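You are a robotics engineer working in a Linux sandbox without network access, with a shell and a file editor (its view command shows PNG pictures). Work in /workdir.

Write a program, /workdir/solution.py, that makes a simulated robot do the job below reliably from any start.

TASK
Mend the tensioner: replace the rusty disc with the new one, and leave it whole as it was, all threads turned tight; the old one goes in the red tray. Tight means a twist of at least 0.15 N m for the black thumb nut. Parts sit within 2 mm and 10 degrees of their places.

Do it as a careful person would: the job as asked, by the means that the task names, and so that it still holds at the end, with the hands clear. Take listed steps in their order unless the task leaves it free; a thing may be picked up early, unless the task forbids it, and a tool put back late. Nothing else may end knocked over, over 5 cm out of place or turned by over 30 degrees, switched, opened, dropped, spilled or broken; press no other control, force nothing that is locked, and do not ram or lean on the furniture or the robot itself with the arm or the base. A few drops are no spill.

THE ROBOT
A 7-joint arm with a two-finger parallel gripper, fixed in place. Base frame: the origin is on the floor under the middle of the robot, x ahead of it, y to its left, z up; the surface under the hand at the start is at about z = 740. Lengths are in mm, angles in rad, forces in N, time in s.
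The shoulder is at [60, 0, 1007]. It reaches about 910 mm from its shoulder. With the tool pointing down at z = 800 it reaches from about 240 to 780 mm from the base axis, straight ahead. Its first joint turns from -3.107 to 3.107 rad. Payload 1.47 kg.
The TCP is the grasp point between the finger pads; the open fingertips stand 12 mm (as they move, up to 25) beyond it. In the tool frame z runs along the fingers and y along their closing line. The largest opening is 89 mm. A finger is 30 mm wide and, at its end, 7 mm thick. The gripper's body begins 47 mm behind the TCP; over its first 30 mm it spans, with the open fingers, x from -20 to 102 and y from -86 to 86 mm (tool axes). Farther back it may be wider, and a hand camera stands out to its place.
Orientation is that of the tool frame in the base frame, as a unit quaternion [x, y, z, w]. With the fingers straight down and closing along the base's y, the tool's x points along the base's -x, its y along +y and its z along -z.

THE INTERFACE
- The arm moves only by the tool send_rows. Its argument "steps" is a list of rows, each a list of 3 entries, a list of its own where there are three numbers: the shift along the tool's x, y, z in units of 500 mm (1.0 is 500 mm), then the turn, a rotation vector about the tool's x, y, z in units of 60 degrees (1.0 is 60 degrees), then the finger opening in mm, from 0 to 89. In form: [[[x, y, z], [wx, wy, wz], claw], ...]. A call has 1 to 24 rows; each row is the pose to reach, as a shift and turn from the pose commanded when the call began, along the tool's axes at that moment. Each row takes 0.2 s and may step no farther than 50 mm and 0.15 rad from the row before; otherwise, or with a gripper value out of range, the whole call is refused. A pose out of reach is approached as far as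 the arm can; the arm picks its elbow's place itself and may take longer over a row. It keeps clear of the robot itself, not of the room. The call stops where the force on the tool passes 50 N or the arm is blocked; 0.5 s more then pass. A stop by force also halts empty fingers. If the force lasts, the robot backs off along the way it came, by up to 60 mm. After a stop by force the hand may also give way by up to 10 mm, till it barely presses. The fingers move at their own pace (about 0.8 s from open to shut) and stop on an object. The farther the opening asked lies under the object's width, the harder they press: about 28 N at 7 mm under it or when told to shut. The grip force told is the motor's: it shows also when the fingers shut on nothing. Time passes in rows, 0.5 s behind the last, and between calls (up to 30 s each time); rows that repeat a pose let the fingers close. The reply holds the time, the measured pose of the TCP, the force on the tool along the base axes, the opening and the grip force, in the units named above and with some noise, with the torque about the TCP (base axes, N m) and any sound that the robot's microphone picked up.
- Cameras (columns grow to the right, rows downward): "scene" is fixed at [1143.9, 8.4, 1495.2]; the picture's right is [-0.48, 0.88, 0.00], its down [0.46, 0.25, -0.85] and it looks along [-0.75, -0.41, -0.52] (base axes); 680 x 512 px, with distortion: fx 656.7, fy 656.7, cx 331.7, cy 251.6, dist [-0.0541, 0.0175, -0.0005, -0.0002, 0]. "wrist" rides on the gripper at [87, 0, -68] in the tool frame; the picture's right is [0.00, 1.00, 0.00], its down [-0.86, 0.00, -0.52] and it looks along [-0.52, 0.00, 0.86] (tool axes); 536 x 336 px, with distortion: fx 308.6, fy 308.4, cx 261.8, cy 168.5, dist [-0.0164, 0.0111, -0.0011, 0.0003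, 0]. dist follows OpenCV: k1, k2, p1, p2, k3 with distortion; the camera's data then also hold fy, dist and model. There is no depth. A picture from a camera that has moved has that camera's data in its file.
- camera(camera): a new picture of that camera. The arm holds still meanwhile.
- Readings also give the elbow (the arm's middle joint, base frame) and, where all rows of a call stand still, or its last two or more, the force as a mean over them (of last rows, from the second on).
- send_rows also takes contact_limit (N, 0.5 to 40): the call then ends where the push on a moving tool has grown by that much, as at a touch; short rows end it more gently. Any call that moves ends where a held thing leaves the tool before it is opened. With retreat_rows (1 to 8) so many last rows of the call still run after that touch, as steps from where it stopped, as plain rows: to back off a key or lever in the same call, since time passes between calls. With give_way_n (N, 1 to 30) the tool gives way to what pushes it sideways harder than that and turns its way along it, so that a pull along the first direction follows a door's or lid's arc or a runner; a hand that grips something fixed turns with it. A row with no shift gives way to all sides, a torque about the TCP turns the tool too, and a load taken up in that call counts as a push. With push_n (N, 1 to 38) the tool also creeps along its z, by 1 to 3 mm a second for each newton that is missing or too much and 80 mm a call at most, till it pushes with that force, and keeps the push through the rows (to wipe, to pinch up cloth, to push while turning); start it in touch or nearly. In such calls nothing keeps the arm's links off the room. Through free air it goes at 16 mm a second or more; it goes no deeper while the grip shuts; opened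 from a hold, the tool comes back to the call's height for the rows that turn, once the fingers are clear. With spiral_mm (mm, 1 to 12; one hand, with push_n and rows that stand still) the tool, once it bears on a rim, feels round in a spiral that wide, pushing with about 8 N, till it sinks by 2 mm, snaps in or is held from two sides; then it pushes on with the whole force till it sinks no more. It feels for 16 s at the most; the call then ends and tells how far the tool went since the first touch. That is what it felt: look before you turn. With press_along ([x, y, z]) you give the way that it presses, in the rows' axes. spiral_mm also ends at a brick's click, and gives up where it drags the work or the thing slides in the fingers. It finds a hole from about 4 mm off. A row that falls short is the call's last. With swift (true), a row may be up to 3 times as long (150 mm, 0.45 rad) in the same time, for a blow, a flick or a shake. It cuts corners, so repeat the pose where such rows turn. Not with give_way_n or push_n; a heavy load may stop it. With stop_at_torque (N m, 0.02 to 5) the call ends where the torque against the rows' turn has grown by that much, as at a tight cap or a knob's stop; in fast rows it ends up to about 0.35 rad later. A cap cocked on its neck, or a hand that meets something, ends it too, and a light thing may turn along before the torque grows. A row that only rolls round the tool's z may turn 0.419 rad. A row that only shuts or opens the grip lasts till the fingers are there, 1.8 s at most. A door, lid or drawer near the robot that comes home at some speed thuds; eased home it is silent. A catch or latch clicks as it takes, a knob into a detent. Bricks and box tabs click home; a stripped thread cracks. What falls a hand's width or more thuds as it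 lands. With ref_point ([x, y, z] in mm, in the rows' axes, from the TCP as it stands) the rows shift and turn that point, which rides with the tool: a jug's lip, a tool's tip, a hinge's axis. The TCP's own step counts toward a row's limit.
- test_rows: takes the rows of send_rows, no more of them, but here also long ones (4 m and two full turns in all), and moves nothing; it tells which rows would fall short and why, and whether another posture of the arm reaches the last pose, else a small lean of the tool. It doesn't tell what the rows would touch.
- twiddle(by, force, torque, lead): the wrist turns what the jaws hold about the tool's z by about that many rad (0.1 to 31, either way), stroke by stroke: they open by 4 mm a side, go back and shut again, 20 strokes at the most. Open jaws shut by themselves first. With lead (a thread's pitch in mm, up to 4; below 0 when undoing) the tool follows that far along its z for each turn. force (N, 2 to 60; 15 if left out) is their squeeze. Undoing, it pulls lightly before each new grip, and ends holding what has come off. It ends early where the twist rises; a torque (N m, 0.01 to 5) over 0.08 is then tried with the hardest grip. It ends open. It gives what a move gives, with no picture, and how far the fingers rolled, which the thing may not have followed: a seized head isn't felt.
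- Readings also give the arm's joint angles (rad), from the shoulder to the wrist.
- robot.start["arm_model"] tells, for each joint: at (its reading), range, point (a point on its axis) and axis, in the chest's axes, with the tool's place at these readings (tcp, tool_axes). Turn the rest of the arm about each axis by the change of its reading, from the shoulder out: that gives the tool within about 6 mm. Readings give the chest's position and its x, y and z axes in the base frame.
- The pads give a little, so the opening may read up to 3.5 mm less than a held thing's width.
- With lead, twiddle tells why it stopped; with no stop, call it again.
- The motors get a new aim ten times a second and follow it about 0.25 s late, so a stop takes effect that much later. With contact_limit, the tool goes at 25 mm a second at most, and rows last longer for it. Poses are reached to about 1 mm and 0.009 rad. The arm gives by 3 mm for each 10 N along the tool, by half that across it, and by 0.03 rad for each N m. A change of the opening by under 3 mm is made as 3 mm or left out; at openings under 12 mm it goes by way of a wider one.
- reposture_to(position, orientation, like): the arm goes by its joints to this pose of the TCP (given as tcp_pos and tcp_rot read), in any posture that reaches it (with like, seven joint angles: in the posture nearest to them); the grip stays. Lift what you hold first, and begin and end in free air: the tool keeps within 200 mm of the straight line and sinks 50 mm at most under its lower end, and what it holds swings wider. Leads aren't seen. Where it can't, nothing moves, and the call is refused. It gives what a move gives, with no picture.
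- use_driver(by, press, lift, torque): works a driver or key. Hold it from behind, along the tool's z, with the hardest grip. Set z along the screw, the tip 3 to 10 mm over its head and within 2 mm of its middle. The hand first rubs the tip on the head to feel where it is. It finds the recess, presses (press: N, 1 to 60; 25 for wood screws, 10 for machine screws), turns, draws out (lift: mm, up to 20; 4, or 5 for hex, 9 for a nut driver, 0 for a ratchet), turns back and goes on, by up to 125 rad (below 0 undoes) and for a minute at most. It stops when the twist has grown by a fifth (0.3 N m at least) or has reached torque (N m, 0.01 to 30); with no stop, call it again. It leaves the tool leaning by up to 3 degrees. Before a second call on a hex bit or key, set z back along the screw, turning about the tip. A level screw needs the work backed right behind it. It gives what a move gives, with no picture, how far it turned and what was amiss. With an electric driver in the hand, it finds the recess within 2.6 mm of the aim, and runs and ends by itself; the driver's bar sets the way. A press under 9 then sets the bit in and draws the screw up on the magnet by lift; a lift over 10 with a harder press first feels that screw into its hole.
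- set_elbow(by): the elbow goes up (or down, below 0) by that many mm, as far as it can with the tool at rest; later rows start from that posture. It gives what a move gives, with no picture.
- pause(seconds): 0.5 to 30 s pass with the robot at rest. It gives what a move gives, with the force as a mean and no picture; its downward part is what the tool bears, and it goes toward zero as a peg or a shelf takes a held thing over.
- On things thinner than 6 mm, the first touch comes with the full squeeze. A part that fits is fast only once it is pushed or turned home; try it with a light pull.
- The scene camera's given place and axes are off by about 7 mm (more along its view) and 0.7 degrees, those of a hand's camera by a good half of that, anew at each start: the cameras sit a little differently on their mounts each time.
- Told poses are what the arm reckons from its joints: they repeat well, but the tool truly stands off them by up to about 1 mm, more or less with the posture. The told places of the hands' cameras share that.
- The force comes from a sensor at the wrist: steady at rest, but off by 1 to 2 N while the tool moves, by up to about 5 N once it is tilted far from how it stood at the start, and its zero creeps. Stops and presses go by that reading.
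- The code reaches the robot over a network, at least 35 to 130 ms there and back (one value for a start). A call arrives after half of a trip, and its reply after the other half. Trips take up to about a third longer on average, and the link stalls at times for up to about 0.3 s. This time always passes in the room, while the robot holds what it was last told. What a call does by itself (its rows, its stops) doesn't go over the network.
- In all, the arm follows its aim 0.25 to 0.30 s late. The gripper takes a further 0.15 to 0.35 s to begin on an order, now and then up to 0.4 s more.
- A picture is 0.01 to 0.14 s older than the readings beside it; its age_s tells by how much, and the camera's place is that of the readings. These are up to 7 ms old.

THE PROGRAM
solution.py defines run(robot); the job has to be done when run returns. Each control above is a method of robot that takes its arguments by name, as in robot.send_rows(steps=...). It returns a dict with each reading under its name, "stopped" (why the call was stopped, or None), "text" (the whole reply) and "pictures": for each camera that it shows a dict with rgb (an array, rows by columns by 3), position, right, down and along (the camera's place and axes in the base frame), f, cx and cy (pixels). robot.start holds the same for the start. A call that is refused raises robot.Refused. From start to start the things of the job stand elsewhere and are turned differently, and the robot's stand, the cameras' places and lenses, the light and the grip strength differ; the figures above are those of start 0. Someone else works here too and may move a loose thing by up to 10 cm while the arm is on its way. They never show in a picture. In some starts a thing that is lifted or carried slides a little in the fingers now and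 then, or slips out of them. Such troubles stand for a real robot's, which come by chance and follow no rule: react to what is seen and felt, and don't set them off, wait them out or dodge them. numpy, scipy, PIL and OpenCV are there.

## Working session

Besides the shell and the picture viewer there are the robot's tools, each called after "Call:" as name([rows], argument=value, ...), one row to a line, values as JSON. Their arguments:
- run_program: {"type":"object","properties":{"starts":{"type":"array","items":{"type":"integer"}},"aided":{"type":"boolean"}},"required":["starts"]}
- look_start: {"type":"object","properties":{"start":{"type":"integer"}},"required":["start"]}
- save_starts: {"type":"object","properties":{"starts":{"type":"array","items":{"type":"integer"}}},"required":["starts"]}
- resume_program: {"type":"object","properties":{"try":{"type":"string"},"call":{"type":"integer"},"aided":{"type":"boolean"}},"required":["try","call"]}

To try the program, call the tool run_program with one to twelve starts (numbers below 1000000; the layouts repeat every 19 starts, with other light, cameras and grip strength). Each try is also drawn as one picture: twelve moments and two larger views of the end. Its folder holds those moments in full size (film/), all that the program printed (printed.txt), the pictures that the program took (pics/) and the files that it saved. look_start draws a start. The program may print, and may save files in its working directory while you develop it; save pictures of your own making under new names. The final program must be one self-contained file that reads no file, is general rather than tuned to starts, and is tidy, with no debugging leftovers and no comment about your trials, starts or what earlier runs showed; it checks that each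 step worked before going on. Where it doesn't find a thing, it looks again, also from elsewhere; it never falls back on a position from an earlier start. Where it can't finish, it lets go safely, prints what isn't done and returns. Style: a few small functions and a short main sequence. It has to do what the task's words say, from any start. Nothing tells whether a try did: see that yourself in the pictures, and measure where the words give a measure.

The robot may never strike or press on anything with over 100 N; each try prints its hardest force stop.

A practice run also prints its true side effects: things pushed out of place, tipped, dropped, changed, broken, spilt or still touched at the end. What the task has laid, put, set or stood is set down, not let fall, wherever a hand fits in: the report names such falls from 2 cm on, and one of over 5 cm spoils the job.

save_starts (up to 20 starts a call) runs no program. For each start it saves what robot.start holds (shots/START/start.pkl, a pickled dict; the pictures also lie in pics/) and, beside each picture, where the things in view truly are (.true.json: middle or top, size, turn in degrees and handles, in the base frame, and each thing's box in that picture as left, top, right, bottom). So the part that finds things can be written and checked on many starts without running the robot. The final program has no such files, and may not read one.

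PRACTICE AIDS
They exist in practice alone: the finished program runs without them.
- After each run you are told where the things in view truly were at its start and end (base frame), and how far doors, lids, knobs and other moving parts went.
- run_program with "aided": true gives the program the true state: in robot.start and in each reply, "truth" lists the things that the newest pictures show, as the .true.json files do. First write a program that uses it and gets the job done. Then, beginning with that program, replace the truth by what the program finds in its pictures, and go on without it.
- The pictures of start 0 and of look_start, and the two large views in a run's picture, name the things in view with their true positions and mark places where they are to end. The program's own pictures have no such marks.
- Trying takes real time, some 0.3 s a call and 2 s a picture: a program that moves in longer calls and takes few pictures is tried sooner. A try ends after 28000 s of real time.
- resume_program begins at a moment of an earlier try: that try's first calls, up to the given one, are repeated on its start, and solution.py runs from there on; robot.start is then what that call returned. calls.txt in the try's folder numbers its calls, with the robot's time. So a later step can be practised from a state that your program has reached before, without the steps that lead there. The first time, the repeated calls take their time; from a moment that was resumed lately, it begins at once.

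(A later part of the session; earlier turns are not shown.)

```bash
cd /workdir && ls && cat dev/a1.py && cat dev/camutil.py && ls runs
```

```text
dev
pics
runs
shots
solution.py
start0
import numpy as np, cv2, pickle
from scipy.spatial.transform import Rotation as Rot
LOG = open('log.txt', 'w')
def log(*a): print(*a, file=LOG, flush=True)
TIP = 24.5
SHOULDER = np.array([60., 0., 1007.])
class Trouble(Exception): pass

def tool_axes(yaw, lean=0.0):
    return (Rot.from_euler('z', yaw) * Rot.from_euler('y', np.pi - lean)).as_matrix()
def bearing(p): return np.arctan2(p[1], p[0] - SHOULDER[0])
def reach(p): return np.hypot(p[0] - SHOULDER[0], p[1])
def yaw_for(p, roll): return bearing(p) + np.pi - roll
def lean_for(p):
    for lean in np.arange(0, .6, .02):
        out = reach(p) - 76 * np.cos(lean) - 247 * np.sin(lean)
        up = p[2] - SHOULDER[2] - 76 * np.sin(lean) + 247 * np.cos(lean)
        if np.hypot(out, up) < 625: break
    return lean

class Hand:
    def __init__(s, robot):
        s.robot = robot; s.n = 0; s.truth = {}
        s.note(robot.start); s.claw = 89.; s.learn(robot.start)
    def learn(s, r):
        for t in r['truth']:
            if 'centre' not in t and t['name'] != 'red tray': continue
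            n = t['name']
            if n == 'disc':
                c = np.array(t['centre'])
                n = 'upper' if t['tilt'] > 90 else 'new'
            s.truth[n] = t
    def at(s, n): t = s.truth[n]; return np.array(t.get('centre', t.get('top')), float)
    def note(s, r):
        s.r = r; s.pos = np.array(r['tcp_pos']); s.R = Rot.from_quat(r['tcp_rot']).as_matrix(); s.w = r['gripper_width']
        s.f = np.array(r.get('mean force', r['ft_force']))
        for l in r['text'].split('\n'):
            if any(k in l for k in ('sound', 'heard', 'out of reach', 'left')): log('   !!', l[:200])
        return r
    def log(s, tag):
        r = s.r
        log(tag, 't', r['time_s'], 'p', s.pos, 'e', np.round(s.pos - s.p, 1), 'F', np.round(s.f, 1), 'Tz', r['ft_torque'][2], 'w', s.w, 'ff', r['finger_force'], 'j', np.round(r['joint angles'], 1)[[0, 1, 2, 6]], (r['stopped'] or '')[:90])
    def posture(s, p, roll):
        s.p, s.yaw, s.lean = np.array(p, float), yaw_for(p, roll), 0.
        s.note(s.robot.reposture_to(position=list(s.p), orientation=list(Rot.from_matrix(tool_axes(s.yaw)).as_quat()), like=[bearing(p), 0., 0., 1.9, 0., 1.25, roll]))
    def axes(s): return tool_axes(s.yaw, s.lean)
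    def move(s, p=None, yaw=None, lean=None, claw=None, step=45., hold=0, **kw):
        goal = np.r_[s.p if p is None else p, s.yaw if yaw is None else yaw, s.lean if lean is None else lean]
        if claw is not None: s.claw = claw
        while True:
            now = np.r_[s.p, s.yaw, s.lean]; d = goal - now; R = s.axes()
            n = int(max(1, np.ceil(np.linalg.norm(d[:3]) / step), np.ceil(np.hypot(d[3], d[4]) / .145)))
            way = [now + d * k / n for k in range(1, min(n, 20) + 1)]
            rows = [[list(R.T @ (q[:3] - s.p) / 500), list(Rot.from_matrix(R.T @ tool_axes(*q[3:])).as_rotvec() / (np.pi / 3)), s.claw] for q in way]
            r = s.note(s.robot.send_rows(steps=rows + rows[-1:] * hold, **kw))
            if r['stopped']:
                if "row's line" in r['stopped']:
                    u = d[:3] / np.linalg.norm(d[:3]); s.p = s.p + u * (u @ (s.pos - s.p))
                else: s.sync()
                s.log('   stop'); return False
            s.p, (s.yaw, s.lean) = way[-1][:3], way[-1][3:]
            if np.linalg.norm(s.pos - s.p) > 8: s.log('SHORT'); s.sync(); raise Trouble('short')
            if n <= 20: return True
    def sync(s):
        s.p = s.pos.copy()
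        y = s.R[:, 1]; s.yaw += (np.arctan2(-y[0], y[1]) - s.yaw + np.pi) % (2 * np.pi) - np.pi
    def roll(s, by, sink=0., step=.41, **kw):
        n = int(np.ceil(abs(by) / step)); j = s.r['joint angles'][6]
        rows = [[[0, 0, sink * k / n / 500], [0, 0, by * k / n / (np.pi / 3)], s.claw] for k in range(1, n + 1)]
        r = s.note(s.robot.send_rows(steps=rows, **kw))
        if r['stopped']:
            s.yaw -= r['joint angles'][6] - j; s.sync(); return False
        s.yaw -= by; s.p = s.p - [0, 0, sink]
        return True
    def look(s, tag, cam='wrist', show=()):
        r = s.robot.camera(camera=cam); s.learn(r); s.n += 1
        r['last'] = {k: v for k, v in s.r.items() if k != 'pictures'}
        pickle.dump(r, open('v%02d_%s.pkl' % (s.n, tag), 'wb'))
        if show: log('   truth', tag, [(t['name'][:7], t['centre'], t['yaw'], t['tilt']) for t in r['truth'] if t['name'] in show and 'centre' in t], 'tcp', s.pos)

PARTS = [('black thumb nut', 26, 830, 14, 1.5), ('cone spring', 19, 814, 16, 1.5), ('brass pressure washer', 22, 806, 8, 1.5), ('upper', 28, 802, 4, .7)]
def tn(n): return 'disc' if n in ('upper', 'new') else n
def held(h, name, dia):
    if abs(h.w - dia) > 3:
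        h.log('LOST ' + name); h.look('lost', show=[tn(name)]); h.note(h.robot.pause(seconds=2)); h.look('lost', show=[tn(name)]); h.look('lostscene', 'scene', show=[tn(name)])
        raise Trouble('lost')
def run(robot):
    h = Hand(robot)
    try: job(h)
    except Trouble as e:
        print(e); h.move([*h.p[:2], 930]); h.look('end')
def job(h):
    b = h.at('rusty disc'); ROLL = -2.3
    u = np.array([np.cos(bearing(b)), np.sin(bearing(b))])
    h.posture([*(SHOULDER[:2] + u * 400), 1020], ROLL); h.log('posture')
    h.move([*(b[:2] - 50 * u), 960], claw=36); h.look('survey')
    b = h.at('rusty disc')[:2]
    h.move([*b, 890], yaw_for(b, ROLL)); h.look('cal'); h.roll(2.3); h.look('cal'); h.roll(2.3); h.look('cal'); h.log('cal')
    h.move([*b, 873], claw=16); h.move([*b, 863], step=1.5, contact_limit=3); dz = h.pos[2] - 24.7 - 844; log('dz', dz)
    h.move([*b, 874], claw=16); h.move(claw=36); h.move([*b, 831.5 + TIP + dz]); h.look('atnut')
    for k in range(11):
        h.move(claw=15); h.roll(-4.6, -4.6 / 2 / np.pi); h.log('turn')
        if k >= 7:
            z = h.p.copy(); h.move(z + [0, 0, 3], step=1.5, hold=2); h.log(' pull')
            if h.pos[2] > z[2] + 1.8 and h.f[2] > -1.5: break
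            h.move(z)
        h.move(claw=36); h.roll(4.6)
    front = np.array([0., 1.]) if b[1] < -300 else np.array([-1., 0.])
    side = np.array([-front[1], front[0]])
    spots = [b + front * 108 + side * k for k in (-84, -28, 28, 84)]
    zs = {}
    for (name, dia, z0, ht, up), q in zip(PARTS, spots):
        if name != 'black thumb nut':
            h.move([*b, 890], yaw_for(b, ROLL), claw=dia + 10); h.look('stud', show=['green service block'])
            h.move([*b, z0 + up + TIP + dz], step=20); h.log('at ' + name); h.move(claw=dia - 11); h.log('grip')
        h.move([*b, 885], step=12); h.log('lift'); held(h, name, dia); h.look('lift', show=[tn(name), 'rusty disc'])
        h.move([*q, 885], yaw_for(q, ROLL)); held(h, name, dia); h.look('overpark', show=[tn(name)])
        h.move([*q, 740 + up + TIP + dz + 7], step=35); held(h, name, dia)
        h.move([*q, 740 + up + TIP + dz - 4], step=2, contact_limit=3); h.log('down'); zs[name] = h.pos[2]
        h.look('down', show=[tn(name)])
        h.move(claw=dia + 10); h.move([*q, 890]); 
    h.move([*b, 890], yaw_for(b, ROLL), claw=38); h.look('stud', show=['green service block'])
    h.move([*b, 795 + TIP + dz], step=20); h.move(claw=17); h.log('grip rusty'); h.move([*b, 885], step=12); held(h, 'rusty disc', 28); h.look('lift', show=['rusty disc'])
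    t = h.at('red tray')[:2]; h.move([*t, 885], yaw_for(t, ROLL)); held(h, 'rusty disc', 28); h.look('tray', show=['rusty disc', 'red tray'])
    t = h.at('red tray')[:2]; h.move([*t, 885]); h.move([*t, 776], step=35); h.move([*t, 760], step=2, contact_limit=3); h.log('tray')
    h.move(claw=38); h.move([*t, 890]); h.look('tray2', show=['rusty disc'])
    d = h.at('new'); h.move([*b, 890], yaw_for(b, ROLL)); h.roll(-ROLL)
    lean = -lean_for([*d[:2], 885]); log('lean', lean)
    h.move([*d[:2], 885], yaw_for(d, 0), lean); h.look('newfar'); d = h.at('new')
    off = h.axes() @ [0, 0, TIP - 5.5]
    h.move(d + [0, 0, 60] - off); h.look('newnear')
    h.move(d + [0, 0, dz] - off, step=20); h.log('at new'); h.move(claw=17); h.log('grip new')
    h.move(h.p + [0, 0, 14], step=7); h.move([*h.p[:2], 885]); held(h, 'new', 28); h.look('lift', show=['disc'])
    def insert(name, dia, z0, bottom):
        off = h.axes() @ bottom if len(bottom) == 3 else None
        top = np.array([*b, 842 + dz]) - off
        h.move(top + [0, 0, 25]); held(h, name, dia); h.look('overstud', show=[tn(name), 'green service block'])
        h.move(top + [0, 0, 3], step=20); h.log('above')
        goal = np.array([*b, z0 + dz - 2]) - off
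        for i in range(4):
            h.move(goal, step=4, contact_limit=6, hold=1); h.log('down')
            if h.pos[2] < goal[2] + 3.5: break
        h.look('seated', show=[tn(name)])
    insert('new', 28, 798, np.array([0, 0, TIP - 5.5]) + h.axes().T @ [0, 0, -2])
    h.move(claw=38); h.move([*h.p[:2], 890], step=25); h.move(lean=0.); h.roll(ROLL)
    for (name, dia, z0, ht, up), q in list(zip(PARTS, spots))[::-1]:
        h.move([*q, 890], yaw_for(q, ROLL), claw=dia + 10); h.move([*q, 820]); h.look('repick', show=[tn(name)])
        h.move([*q, zs[name]], step=20); h.log('at ' + name); h.move(claw=dia - 11); h.log('grip')
        h.move([*q, 892], step=35); held(h, name, dia); h.look('lift', show=[tn(name)])
        h.move([*b, 892], yaw_for(b, ROLL))
        insert(name, dia, z0 if z0 < 830 else 836.5, np.array([0, 0, zs[name] - 740 - dz]))
        if z0 < 830: h.move(claw=dia + 10); h.move([*b, 890], step=25)
    for k in range(12):
        ok = h.roll(4.6, 4.6 / 2 / np.pi if k else 0, step=.41 if k < 7 else .2, stop_at_torque=.12); h.log('screw')
        if not ok: break
        h.move(claw=36)
        if k == 0: h.move(h.pos * [0, 0, 1] + [*b, 0])
        h.roll(-4.6); h.move(claw=15)
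    h.look('tight', show=['black thumb nut', 'green service block'])
    for k in range(3):
        h.move(claw=36); h.roll(-1.); h.move(claw=15); h.log('regrip')
        ok = h.roll(.9, step=.06, stop_at_torque=[.17, .22, .27][k]); h.log('tighten %s' % ok); h.look('tight', show=['black thumb nut', 'green service block'])
    h.move(claw=40); h.move([*b, 900]); h.look('end')
import numpy as np, cv2, pickle
def Kof(c): return np.array([[c['f'],0,c['cx']],[0,c.get('fy',c['f']),c['cy']],[0,0,1.]])
def Rof(c): return np.array([c['right'],c['down'],c['along']])
def proj(c,P):
    Q=(np.atleast_2d(P)-c['position'])@Rof(c).T
    return cv2.projectPoints(Q.astype(float),np.zeros(3),np.zeros(3),Kof(c),np.array(c['dist'],float))[0].reshape(-1,2)
def onplane(c,uv,z):
    n=cv2.undistortPoints(np.array(uv,float).reshape(-1,1,2),Kof(c),np.array(c['dist'],float)).reshape(-1,2)
    d=np.c_[n,np.ones(len(n))]@Rof(c)
    return c['position']+d*((z-c['position'][2])/d[:,2])[:,None]
def ortho(c,ctr,z,half,res):
    g=np.arange(-half,half,res)
    X,Y=np.meshgrid(g,-g)
    uv=proj(c,np.c_[X.ravel()+ctr[0],Y.ravel()+ctr[1],np.full(X.size,z)]).reshape(*X.shape,2).astype(np.float32)
    return cv2.remap(c['rgb'],uv[...,0],uv[...,1],cv2.INTER_CUBIC)
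def L(path): return pickle.load(open(path,'rb'))
002_start5
003_start5
004_start5
005_start5
006_start5
007_start0
007_start10
007_start12
007_start13
007_start14
007_start15
007_start18
007_start2
007_start3
007_start4
007_start7
007_start9
008_start3
008_start9
009_start0
009_start1
009_start10
009_start11
009_start16
009_start17
009_start2
009_start3
009_start6
009_start7
009_start8
009_start9
```

```bash
cd /workdir && ls runs/009_start0 && cut -c1-220 runs/009_start0/log.txt | head -150
```

```text
calls.txt
film
film.png
log.txt
pics
printed.txt
solution.py
v01_survey.pkl
v02_cal.pkl
v03_cal.pkl
v04_cal.pkl
v05_atnut.pkl
v06_lift.pkl
v07_overpark.pkl
v08_down.pkl
v09_stud.pkl
v10_lift.pkl
v11_overpark.pkl
v12_down.pkl
v13_stud.pkl
v14_lift.pkl
v15_overpark.pkl
v16_down.pkl
v17_stud.pkl
v18_lift.pkl
v19_overpark.pkl
v20_down.pkl
v21_stud.pkl
v22_lift.pkl
v23_tray.pkl
v24_tray2.pkl
v25_newfar.pkl
v26_newnear.pkl
v27_lift.pkl
v28_overstud.pkl
v29_seated.pkl
v30_repick.pkl
v31_lift.pkl
v32_overstud.pkl
v33_seated.pkl
v34_repick.pkl
v35_lift.pkl
v36_overstud.pkl
v37_seated.pkl
v38_repick.pkl
v39_lift.pkl
v40_overstud.pkl
v41_seated.pkl
v42_repick.pkl
v43_lift.pkl
v44_overstud.pkl
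v45_seated.pkl
v46_tight.pkl
v47_tight.pkl
v48_tight.pkl
v49_tight.pkl
v50_end.pkl
posture t 6.3 p [ 216.2 -367.8 1019.8] e [-0.1  0.4 -0.2] F [-0.1 -0.2 -0.2] Tz 0.0 w 88.8 ff 0.1 j [-1.1 -0.3 -0.1 -2.3] 
cal t 12.9 p [ 276.8 -510.7  890.1] e [-0.2  0.3  0.1] F [-0.3  0.3  0.3] Tz -0.01 w 36.5 ff 0.0 j [-0.5  0.5 -0.8  2.1] 
   stop t 15.9 p [ 277.  -511.4  869.8] e [ 0.  -0.4  0. ] F [-0.2  0.5  0.8] Tz -0.01 w 16.5 ff 0.1 j [-0.5  0.5 -0.7  2. ] stopped in row 5: the force on the tool changed by as much as was asked; the commanded pos
dz 1.099999999999909
turn t 23.1 p [ 276.1 -511.6  857.8] e [-0.9 -0.6 -0. ] F [-2.5 -1.8  0. ] Tz -0.02 w 25.9 ff 27.6 j [-1.2  0.4  0.  -2.3] 
turn t 31.7 p [ 275.9 -512.2  859. ] e [-1.1 -1.2  0.4] F [-2.3 -1.4 -0.2] Tz -0.02 w 25.7 ff 27.2 j [-1.2  0.4  0.  -2.3] 
turn t 40.2 p [ 275.9 -512.3  859.4] e [-1.1 -1.3  0.1] F [-2.7 -2.2  0. ] Tz -0.02 w 25.7 ff 27.8 j [-1.2  0.4 -0.  -2.3] 
turn t 48.8 p [ 275.9 -512.   859.9] e [-1.1 -1.  -0.1] F [-3.2 -1.9 -0.1] Tz -0.02 w 25.9 ff 27.9 j [-1.2  0.4 -0.  -2.3] 
turn t 57.4 p [ 275.9 -512.4  860. ] e [-1.1 -1.4 -0.8] F [-3.3 -1.6 -0.1] Tz -0.01 w 25.7 ff 27.2 j [-1.2  0.4 -0.  -2.3] 
turn t 65.8 p [ 276.  -511.9  861.2] e [-1.  -0.9 -0.3] F [-3.8 -1.8  0. ] Tz -0.01 w 25.9 ff 27.7 j [-1.2  0.4 -0.  -2.3] 
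turn t 74.4 p [ 276.1 -511.2  862.2] e [-0.9 -0.2 -0. ] F [-3.2 -2.1 -0.1] Tz -0.02 w 25.9 ff 27.7 j [-1.2  0.4 -0.  -2.3] 
turn t 82.8 p [ 276.  -511.9  862.2] e [-1.  -0.9 -0.8] F [-3.6 -1.7  0. ] Tz -0.02 w 25.7 ff 27.4 j [-1.2  0.4 -0.  -2.3] 
 pull t 84.2 p [ 276.1 -511.8  862.3] e [-0.9 -0.8 -3.7] F [-2.1 -4.1 -5.3] Tz -0.01 w 25.7 ff 27.4 j [-1.2  0.4 -0.  -2.3] 
turn t 93.3 p [ 276.4 -512.   864. ] e [-0.6 -1.   0.3] F [-2.7 -1.1 -0.1] Tz 0.0 w 25.9 ff 27.5 j [-1.2  0.4 -0.  -2.3] 
 pull t 94.7 p [ 276.6 -512.   866. ] e [-0.4 -1.  -0.7] F [-2.2 -2.  -1.1] Tz 0.0 w 25.9 ff 27.5 j [-1.2  0.4 -0.  -2.3] 
lift t 95.7 p [ 277.3 -510.6  885. ] e [0.3 0.4 0. ] F [ 0.   0.2 -0.1] Tz 0.0 w 25.9 ff 27.4 j [-1.2  0.4 -0.  -2.3] 
   truth lift [('black t', [278.0, -509.0, 866.0], -2.0, 0), ('rusty d', [277.0, -511.0, 800.0], 143.0, 0)] tcp [ 277.3 -510.6  885. ]
   truth overpark [('black t', [361.0, -401.0, 865.0], 12.0, 0)] tcp [ 359.8 -403.   884.5]
   stop t 100.5 p [ 361.  -403.4  766.3] e [ 0.  -0.4  0. ] F [-0.3  0.   0.4] Tz 0.01 w 25.9 ff 27.9 j [-1.1  0.4  0.1 -2.2] stopped in row 6: the force on the tool changed by as much as was asked; the commanded pos
down t 100.5 p [ 361.  -403.4  766.3] e [ 0.  -0.4  0. ] F [-0.3  0.   0.4] Tz 0.01 w 25.9 ff 27.9 j [-1.1  0.4  0.1 -2.2] stopped in row 6: the force on the tool changed by as much as was asked; the commanded pos
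   truth down [('black t', [362.0, -402.0, 747.0], 12.0, 0)] tcp [ 361.  -403.4  766.3]
   truth stud [('green s', [277.0, -511.0, 791.0], 143.0, 0)] tcp [ 277.6 -510.9  889.8]
at cone spring t 106.0 p [ 276.4 -511.1  840.6] e [-0.6 -0.1 -0.5] F [0.  0.2 0.1] Tz 0.01 w 28.9 ff 0.1 j [-1.2  0.4  0.  -2.3] 
grip t 107.2 p [ 276.5 -511.2  841. ] e [-0.5 -0.2 -0.1] F [-0.1  0.1  0.2] Tz 0.0 w 19.2 ff 27.8 j [-1.2  0.4  0.  -2.3] 
lift t 108.6 p [ 276.8 -510.8  884.6] e [-0.2  0.2 -0.4] F [0.  0.1 0. ] Tz 0.0 w 19.2 ff 27.8 j [-1.2  0.4  0.  -2.3] 
   truth lift [('cone sp', [277.0, -511.0, 866.0], 143.0, 0), ('rusty d', [277.0, -511.0, 800.0], 143.0, 0)] tcp [ 276.8 -510.8  884.6]
   truth overpark [('cone sp', [305.0, -403.0, 866.0], 151.0, 0)] tcp [ 304.7 -403.   884.6]
   stop t 113.1 p [ 304.7 -402.7  766.5] e [-0.3  0.3  0. ] F [-0.1  0.   0.5] Tz 0.0 w 19.2 ff 28.0 j [-1.1  0.3  0.1 -2.3] stopped in row 6: the force on the tool changed by as much as was asked; the commanded pos
down t 113.1 p [ 304.7 -402.7  766.5] e [-0.3  0.3  0. ] F [-0.1  0.   0.5] Tz 0.0 w 19.2 ff 28.0 j [-1.1  0.3  0.1 -2.3] stopped in row 6: the force on the tool changed by as much as was asked; the commanded pos
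   truth down [('cone sp', [305.0, -403.0, 748.0], 151.0, 0)] tcp [ 304.7 -402.7  766.5]
   truth stud [('green s', [277.0, -511.0, 791.0], 143.0, 0)] tcp [ 277.2 -511.5  890.2]
at brass pressure washer t 118.2 p [ 277.6 -511.2  833.1] e [ 0.6 -0.2  0. ] F [0.  0.1 0.2] Tz 0.0 w 32.4 ff 0.2 j [-1.1  0.4 -0.  -2.3] 
grip t 119.6 p [ 276.7 -511.5  833.1] e [-0.3 -0.5  0. ] F [-0.1 -0.1  0.1] Tz 0.01 w 21.9 ff 28.1 j [-1.1  0.4 -0.  -2.3] 
lift t 121.4 p [ 277.2 -510.8  885. ] e [0.2 0.2 0. ] F [ 0.2  0.1 -0.4] Tz 0.0 w 21.9 ff 27.8 j [-1.1  0.4 -0.  -2.3] 
   truth lift [('brass p', [278.0, -510.0, 862.0], 143.0, 0), ('rusty d', [277.0, -511.0, 800.0], 143.0, 0)] tcp [ 277.2 -510.8  885. ]
   truth overpark [('brass p', [249.0, -402.0, 862.0], 145.0, 0)] tcp [ 248.8 -403.   884.6]
   stop t 125.9 p [ 249.3 -402.9  766.6] e [0.3 0.1 0. ] F [-0.3  0.1  0.5] Tz 0.0 w 21.9 ff 27.9 j [-1.1  0.3 -0.  -2.3] stopped in row 6: the force on the tool changed by as much as was asked; the commanded pos
down t 125.9 p [ 249.3 -402.9  766.6] e [0.3 0.1 0. ] F [-0.3  0.1  0.5] Tz 0.0 w 21.9 ff 27.9 j [-1.1  0.3 -0.  -2.3] stopped in row 6: the force on the tool changed by as much as was asked; the commanded pos
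   truth down [('brass p', [250.0, -402.0, 744.0], 145.0, 0)] tcp [ 249.3 -402.9  766.6]
   truth stud [('green s', [277.0, -511.0, 791.0], 143.0, 0)] tcp [ 276.8 -510.8  889.4]
at upper t 131.4 p [ 276.8 -510.6  828.3] e [-0.2  0.4  0. ] F [0.  0.1 0.2] Tz 0.0 w 38.3 ff 0.0 j [-1.1  0.4 -0.1 -2.3] 
grip t 132.8 p [ 276.9 -510.9  828.9] e [-0.1  0.1  0.6] F [-0.1  0.1 -0. ] Tz 0.01 w 27.5 ff 26.4 j [-1.1  0.4 -0.1 -2.3] 
lift t 134.4 p [ 277.  -510.9  885.1] e [0.  0.1 0.1] F [-0.1 -0.1  0. ] Tz 0.01 w 27.5 ff 26.8 j [-1.1  0.4 -0.1 -2.3] 
   truth lift [('disc', [423.0, -419.0, 760.0], 8.0, 0), ('disc', [278.0, -511.0, 861.0], 143.0, 180), ('rusty d', [278.0, -511.0, 800.0], 143.0, 0)] tcp [ 277.  -510.9  885.1]
   truth overpark [('disc', [423.0, -419.0, 760.0], 8.0, 0), ('disc', [193.0, -402.0, 861.0], 139.0, 180)] tcp [ 193.  -402.1  885.3]
   stop t 139.2 p [ 192.6 -403.7  766.6] e [-0.4 -0.7  0. ] F [-0.2  0.1  0.5] Tz 0.01 w 27.5 ff 26.2 j [-1.1  0.2 -0.1 -2.3] stopped in row 6: the force on the tool changed by as much as was asked; the commanded pos
down t 139.2 p [ 192.6 -403.7  766.6] e [-0.4 -0.7  0. ] F [-0.2  0.1  0.5] Tz 0.01 w 27.5 ff 26.2 j [-1.1  0.2 -0.1 -2.3] stopped in row 6: the force on the tool changed by as much as was asked; the commanded pos
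   truth down [('disc', [423.0, -419.0, 760.0], 8.0, 0), ('disc', [193.0, -404.0, 742.0], 139.0, 180)] tcp [ 192.6 -403.7  766.6]
   truth stud [('green s', [277.0, -511.0, 791.0], 143.0, 0)] tcp [ 276.8 -511.4  889.8]
grip rusty t 145.9 p [ 276.4 -511.   820. ] e [-0.6  0.  -0.6] F [0.  0.2 0.4] Tz 0.01 w 27.5 ff 27.4 j [-1.1  0.5 -0.1 -2.3] 
   truth lift [('rusty d', [277.0, -510.0, 865.0], 144.0, 1)] tcp [ 276.6 -510.5  884.9]
   truth tray [('rusty d', [94.0, -430.0, 865.0], 125.0, 1), ('red tra', [94.0, -430.0, 751.0], 146.0, 0)] tcp [  94.1 -429.3  884.7]
   stop t 153.3 p [  93.5 -430.2  769.1] e [-0.5 -0.2  0. ] F [0.1 0.3 0.9] Tz 0.0 w 27.5 ff 27.9 j [-1.2  0.3 -0.3 -2.4] stopped in row 6: the force on the tool changed by as much as was asked; the commanded pos
tray t 153.3 p [  93.5 -430.2  769.1] e [-0.5 -0.2  0. ] F [0.1 0.3 0.9] Tz 0.0 w 27.5 ff 27.9 j [-1.2  0.3 -0.3 -2.4] stopped in row 6: the force on the tool changed by as much as was asked; the commanded pos
   truth tray2 [('rusty d', [94.0, -430.0, 746.0], 125.0, 0)] tcp [  93.7 -429.2  889.5]
lean -0.0
at new t 162.9 p [ 423.2 -419.   779.5] e [ 0.2  0.  -0.6] F [ 0.3 -0.1  0.6] Tz 0.01 w 37.5 ff 0.1 j [-0.6  0.6 -0.3 -0.2] 
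grip new t 164.3 p [ 423.3 -418.8  780.8] e [0.3 0.2 0.7] F [0.  0.1 0.4] Tz 0.0 w 28.1 ff 27.7 j [-0.6  0.6 -0.3 -0.2] 
   truth lift [('disc', [424.0, -418.0, 865.0], 8.0, 0), ('disc', [193.0, -404.0, 742.0], 139.0, 180)] tcp [ 422.9 -418.7  885.1]
   truth overstud [('green s', [277.0, -511.0, 791.0], 143.0, 0), ('disc', [279.0, -510.0, 869.0], 15.0, 0), ('disc', [193.0, -404.0, 742.0], 139.0, 180)] tcp [ 277.7 -510.6  889.2]
above t 169.0 p [ 276.5 -511.1  867. ] e [-0.5 -0.1 -0.1] F [-0.3 -0.3  0.4] Tz 0.0 w 27.5 ff 28.3 j [-0.8  0.4 -0.5 -0.5] 
down t 172.4 p [ 276.7 -511.7  820.5] e [-0.3 -0.7  2.4] F [-0.4  1.2  4.1] Tz 0.01 w 27.5 ff 27.7 j [-0.8  0.5 -0.4 -0.5] 
   truth seated [('disc', [278.0, -511.0, 800.0], 15.0, 0), ('disc', [193.0, -404.0, 742.0], 139.0, 180)] tcp [ 276.7 -511.7  820.5]
   truth repick [('disc', [278.0, -511.0, 800.0], 15.0, 0), ('disc', [193.0, -404.0, 742.0], 139.0, 180)] tcp [ 192.6 -402.6  819.6]
at upper t 181.7 p [ 192.6 -403.3  766.6] e [-0.4 -0.3  0. ] F [-0.4  0.5 -0.1] Tz 0.01 w 37.5 ff 0.1 j [-1.   0.2 -0.2 -2.4] 
grip t 183.1 p [ 192.7 -403.2  766.6] e [-0.3 -0.2  0. ] F [-0.2  0.   0.1] Tz 0.01 w 27.5 ff 27.8 j [-1.   0.2 -0.2 -2.4] 
   truth lift [('disc', [278.0, -511.0, 800.0], 15.0, 0), ('disc', [193.0, -404.0, 868.0], 139.0, 180)] tcp [ 192.9 -403.1  892.3]
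   truth overstud [('green s', [277.0, -511.0, 791.0], 143.0, 0), ('disc', [278.0, -511.0, 800.0], 15.0, 0), ('disc', [278.0, -511.0, 869.0], 144.0, 180)] tcp [ 277.6 -511.2  893.8]
above t 187.8 p [ 277.1 -510.9  871.6] e [0.1 0.1 0. ] F [-0.5  0.3 -0.2] Tz 0.01 w 27.5 ff 27.8 j [-1.   0.4 -0.2 -2.4] 
down t 191.0 p [ 277.  -511.2  828.9] e [ 0.  -0.2  2.3] F [-0.9  1.8  4.1] Tz 0.01 w 27.5 ff 27.6 j [-1.   0.5 -0.2 -2.4] 
   truth seated [('disc', [278.0, -511.0, 800.0], 15.0, 0), ('disc', [277.0, -511.0, 804.0], 144.0, 180)] tcp [ 277.  -511.2  828.9]
   truth repick [('brass p', [250.0, -402.0, 744.0], 146.0, 0)] tcp [ 249.2 -403.1  820.3]
at brass pressure washer t 197.4 p [ 248.6 -403.2  766.7] e [-0.4 -0.2  0.1] F [-0.5 -0.5  0. ] Tz 0.0 w 31.6 ff 0.0 j [-1.   0.3 -0.2 -2.4] 
grip t 198.6 p [ 248.5 -402.9  766.6] e [-0.5  0.1  0. ] F [-0.2 -0.1 -0. ] Tz 0.01 w 21.9 ff 27.8 j [-1.   0.3 -0.2 -2.4] 
   truth lift [('brass p', [249.0, -402.0, 870.0], 146.0, 0)] tcp [ 248.6 -402.8  892.1]
   truth overstud [('green s', [277.0, -511.0, 791.0], 143.0, 0), ('brass p', [278.0, -510.0, 871.0], 143.0, 0)] tcp [ 277.  -510.9  893.3]
above t 203.1 p [ 277.  -510.9  871.4] e [ 0.   0.1 -0.2] F [-0.1  0.1 -0.3] Tz 0.01 w 21.9 ff 28.0 j [-1.   0.4 -0.2 -2.4] 
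   stop t 206.2 p [ 276.5 -511.8  833.1] e [-0.5 -0.8  0. ] F [-0.6 -0.4  0.5] Tz 0.01 w 21.9 ff 27.6 j [-1.   0.4 -0.2 -2.4] stopped in row 12: the force on the tool changed by as much as was asked; the commanded po
down t 206.2 p [ 276.5 -511.8  833.1] e [-0.5 -0.8  0. ] F [-0.6 -0.4  0.5] Tz 0.01 w 21.9 ff 27.6 j [-1.   0.4 -0.2 -2.4] stopped in row 12: the force on the tool changed by as much as was asked; the commanded po
   truth seated [('brass p', [278.0, -511.0, 810.0], 143.0, 0)] tcp [ 276.5 -511.8  833.1]
   truth repick [('cone sp', [305.0, -403.0, 748.0], 151.0, 0)] tcp [ 304.5 -403.8  820. ]
at cone spring t 212.1 p [ 305.1 -404.2  765.8] e [ 0.1 -1.2 -0.7] F [-0.3  0.  -0.3] Tz 0.02 w 29.2 ff 0.1 j [-0.9  0.4 -0.1 -2.4] 
grip t 213.5 p [ 305.1 -404.1  765.7] e [ 0.1 -1.1 -0.8] F [-0.2  0.  -0.2] Tz 0.02 w 19.2 ff 27.3 j [-0.9  0.4 -0.1 -2.4] 
   truth lift [('cone sp', [305.0, -402.0, 874.0], 152.0, 0)] tcp [ 304.3 -403.2  891.1]
   truth overstud [('green s', [277.0, -511.0, 791.0], 143.0, 0), ('cone sp', [277.0, -511.0, 876.0], 144.0, 0)] tcp [ 276.5 -511.8  893.4]
above t 217.9 p [ 276.6 -511.7  871.3] e [-0.4 -0.7 -0.2] F [-0.2  0.   0. ] Tz 0.02 w 19.2 ff 26.9 j [-1.   0.4 -0.2 -2.4] 
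   stop t 220.6 p [ 276.4 -511.8  840.1] e [-0.6 -0.8  0. ] F [-0.2 -0.2  0.2] Tz 0.01 w 19.2 ff 27.3 j [-1.   0.4 -0.2 -2.4] stopped in row 10: the force on the tool changed by as much as was asked; the commanded po
down t 220.6 p [ 276.4 -511.8  840.1] e [-0.6 -0.8  0. ] F [-0.2 -0.2  0.2] Tz 0.01 w 19.2 ff 27.3 j [-1.   0.4 -0.2 -2.4] stopped in row 10: the force on the tool changed by as much as was asked; the commanded po
   truth seated [('cone sp', [277.0, -511.0, 822.0], 144.0, 0)] tcp [ 276.4 -511.8  840.1]
   truth repick [('black t', [362.0, -402.0, 747.0], 12.0, 0)] tcp [ 360.1 -404.5  820.1]
at black thumb nut t 226.6 p [ 359.5 -403.7  765.7] e [-1.5 -0.7 -0.6] F [-0.4  0.1  0.1] Tz 0.01 w 36.5 ff 0.1 j [-0.8  0.4 -0.1 -2.4] 
grip t 227.8 p [ 360.2 -403.   765.7] e [-0.8  0.  -0.6] F [-0.4 -0.1  0. ] Tz 0.01 w 25.7 ff 25.8 j [-0.8  0.4 -0.1 -2.4] 
   truth lift [('black t', [361.0, -402.0, 872.0], 12.0, 0)] tcp [ 360.4 -403.   890.6]
   truth overstud [('green s', [277.0, -511.0, 791.0], 143.0, 0), ('black t', [277.0, -511.0, 874.0], -1.0, 0)] tcp [ 276.  -511.4  893.1]
above t 232.5 p [ 276.2 -511.4  871. ] e [-0.8 -0.4 -0.3] F [-0.4 -0.1 -0.3] Tz 0.01 w 25.7 ff 26.5 j [-1.   0.4 -0.2 -2.4] 
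   stop t 234.0 p [ 275.9 -511.7  862. ] e [-1.1 -0.7  0. ] F [-0.2 -1.   0.5] Tz 0.01 w 25.7 ff 26.7 j [-1.   0.4 -0.2 -2.4] stopped in row 4: the force on the tool changed by as much as was asked; the commanded pos
down t 234.0 p [ 275.9 -511.7  862. ] e [-1.1 -0.7  0. ] F [-0.2 -1.   0.5] Tz 0.01 w 25.7 ff 26.7 j [-1.   0.4 -0.2 -2.4] stopped in row 4: the force on the tool changed by as much as was asked; the commanded pos
   truth seated [('black t', [277.0, -511.0, 843.0], -1.0, 0)] tcp [ 275.9 -511.7  862. ]
screw t 237.1 p [ 276.8 -511.8  861.6] e [-0.2 -0.8 -0.4] F [ 1.7  1.  -3.6] Tz -0.02 w 25.7 ff 25.9 j [-0.3  0.6 -1.   1.9] 
screw t 247.5 p [ 276.1 -511.6  860.8] e [-0.9 -0.6 -0.2] F [-1.1  0.3 -0.2] Tz 0.03 w 25.7 ff 27.3 j [-0.3  0.6 -1.   1.9] 
screw t 256.2 p [ 276.5 -511.7  860.1] e [-0.5 -0.7 -0.1] F [ 1.5  1.7 -0.1] Tz 0.03 w 25.9 ff 28.0 j [-0.3  0.6 -1.   1.9] 
screw t 264.6 p [ 276.2 -511.4  860.1] e [-0.8 -0.4  0.6] F [ 2.   1.3 -0.2] Tz 0.03 w 25.7 ff 28.0 j [-0.4  0.6 -1.   1.9] 
screw t 273.4 p [ 276.7 -511.7  858.7] e [-0.3 -0.7 -0.1] F [ 2.   1.1 -0.1] Tz 0.01 w 25.9 ff 27.4 j [-0.4  0.6 -1.   1.9] 
screw t 282.0 p [ 276.3 -511.3  858.4] e [-0.7 -0.3  0.4] F [ 0.7  0.4 -0.4] Tz 0.03 w 25.9 ff 28.1 j [-0.3  0.6 -1.   1.9] 
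screw t 290.7 p [ 276.4 -511.5  857.6] e [-0.6 -0.5  0.3] F [ 2.6  2.  -0.5] Tz 0.03 w 25.7 ff 27.0 j [-0.4  0.6 -1.   1.9] 
screw t 301.7 p [ 276.9 -511.7  857.1] e [-0.1 -0.7  0.5] F [2.4 2.3 0. ] Tz 0.03 w 25.9 ff 27.7 j [-0.4  0.6 -1.   1.9] 
screw t 309.4 p [ 276.3 -511.6  857.1] e [0. 0. 0.] F [-0.5 -0.3 -0.2] Tz -0.08 w 25.9 ff 28.0 j [-0.9  0.4 -0.3 -1.4] stopped in row 6: the torque grew by the amount asked; the commanded pose is now the measu
   truth tight [('green s', [277.0, -511.0, 791.0], 143.0, 0), ('black t', [277.0, -511.0, 837.0], -11.0, 0)] tcp [ 276.3 -511.6  857.1]
regrip t 313.1 p [ 276.2 -511.5  857. ] e [-0.1  0.1 -0.1] F [-0.2 -0.1 -0.2] Tz 0.03 w 25.9 ff 26.7 j [-1.   0.4 -0.2 -2.3] 
tighten False t 314.5 p [ 276.2 -511.5  857. ] e [0. 0. 0.] F [ 0.2 -0.1 -0.1] Tz -0.08 w 25.9 ff 27.5 j [-1.   0.4 -0.2 -2.2] stopped in row 3: the torque grew by the amount asked; the commanded pose is now the measu
   truth tight [('green s', [277.0, -511.0, 791.0], 143.0, 0), ('black t', [277.0, -511.0, 837.0], -19.0, 0)] tcp [ 276.2 -511.5  857. ]
regrip t 318.7 p [ 276.1 -511.2  857. ] e [-0.1  0.3  0. ] F [-0.6 -0.3 -0.3] Tz 0.05 w 25.9 ff 28.2 j [-1.4  0.4  0.2 -3.1] 
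tighten False t 319.9 p [ 276.2 -511.2  857. ] e [0. 0. 0.] F [-0.3  0.5 -0.4] Tz -0.08 w 25.9 ff 27.8 j [-1.4  0.4  0.2 -3. ] stopped in row 3: the torque grew by the amount asked; the commanded pose is now the measu
   truth tight [('green s', [277.0, -511.0, 791.0], 143.0, 0), ('black t', [277.0, -511.0, 837.0], -25.0, 0)] tcp [ 276.2 -511.2  857. ]
   !! out of reach, approached as far as the arm can: row 3 (row 3: joint 7 at its end (1 is at the shoulder); short by 0.0 mm and 0.244 rad)
regrip t 324.1 p [ 275.6 -511.1  856.9] e [-0.6  0.1 -0.1] F [-0.3 -0.1 -0.4] Tz 0.04 w 25.7 ff 27.3 j [-2.2  1.6  1.8 -3.1] 
tighten True t 330.7 p [ 276.2 -511.4  857. ] e [ 0.  -0.2  0. ] F [ 2.1  0.8 -0.5] Tz 0.22 w 25.7 ff 27.9 j [-2.2  1.6  1.8 -2.2] 
   truth tight [('green s', [277.0, -511.0, 791.0], 143.0, 0), ('black t', [277.0, -511.0, 837.0], -38.0, 0)] tcp [ 276.2 -511.4  857. ]
```

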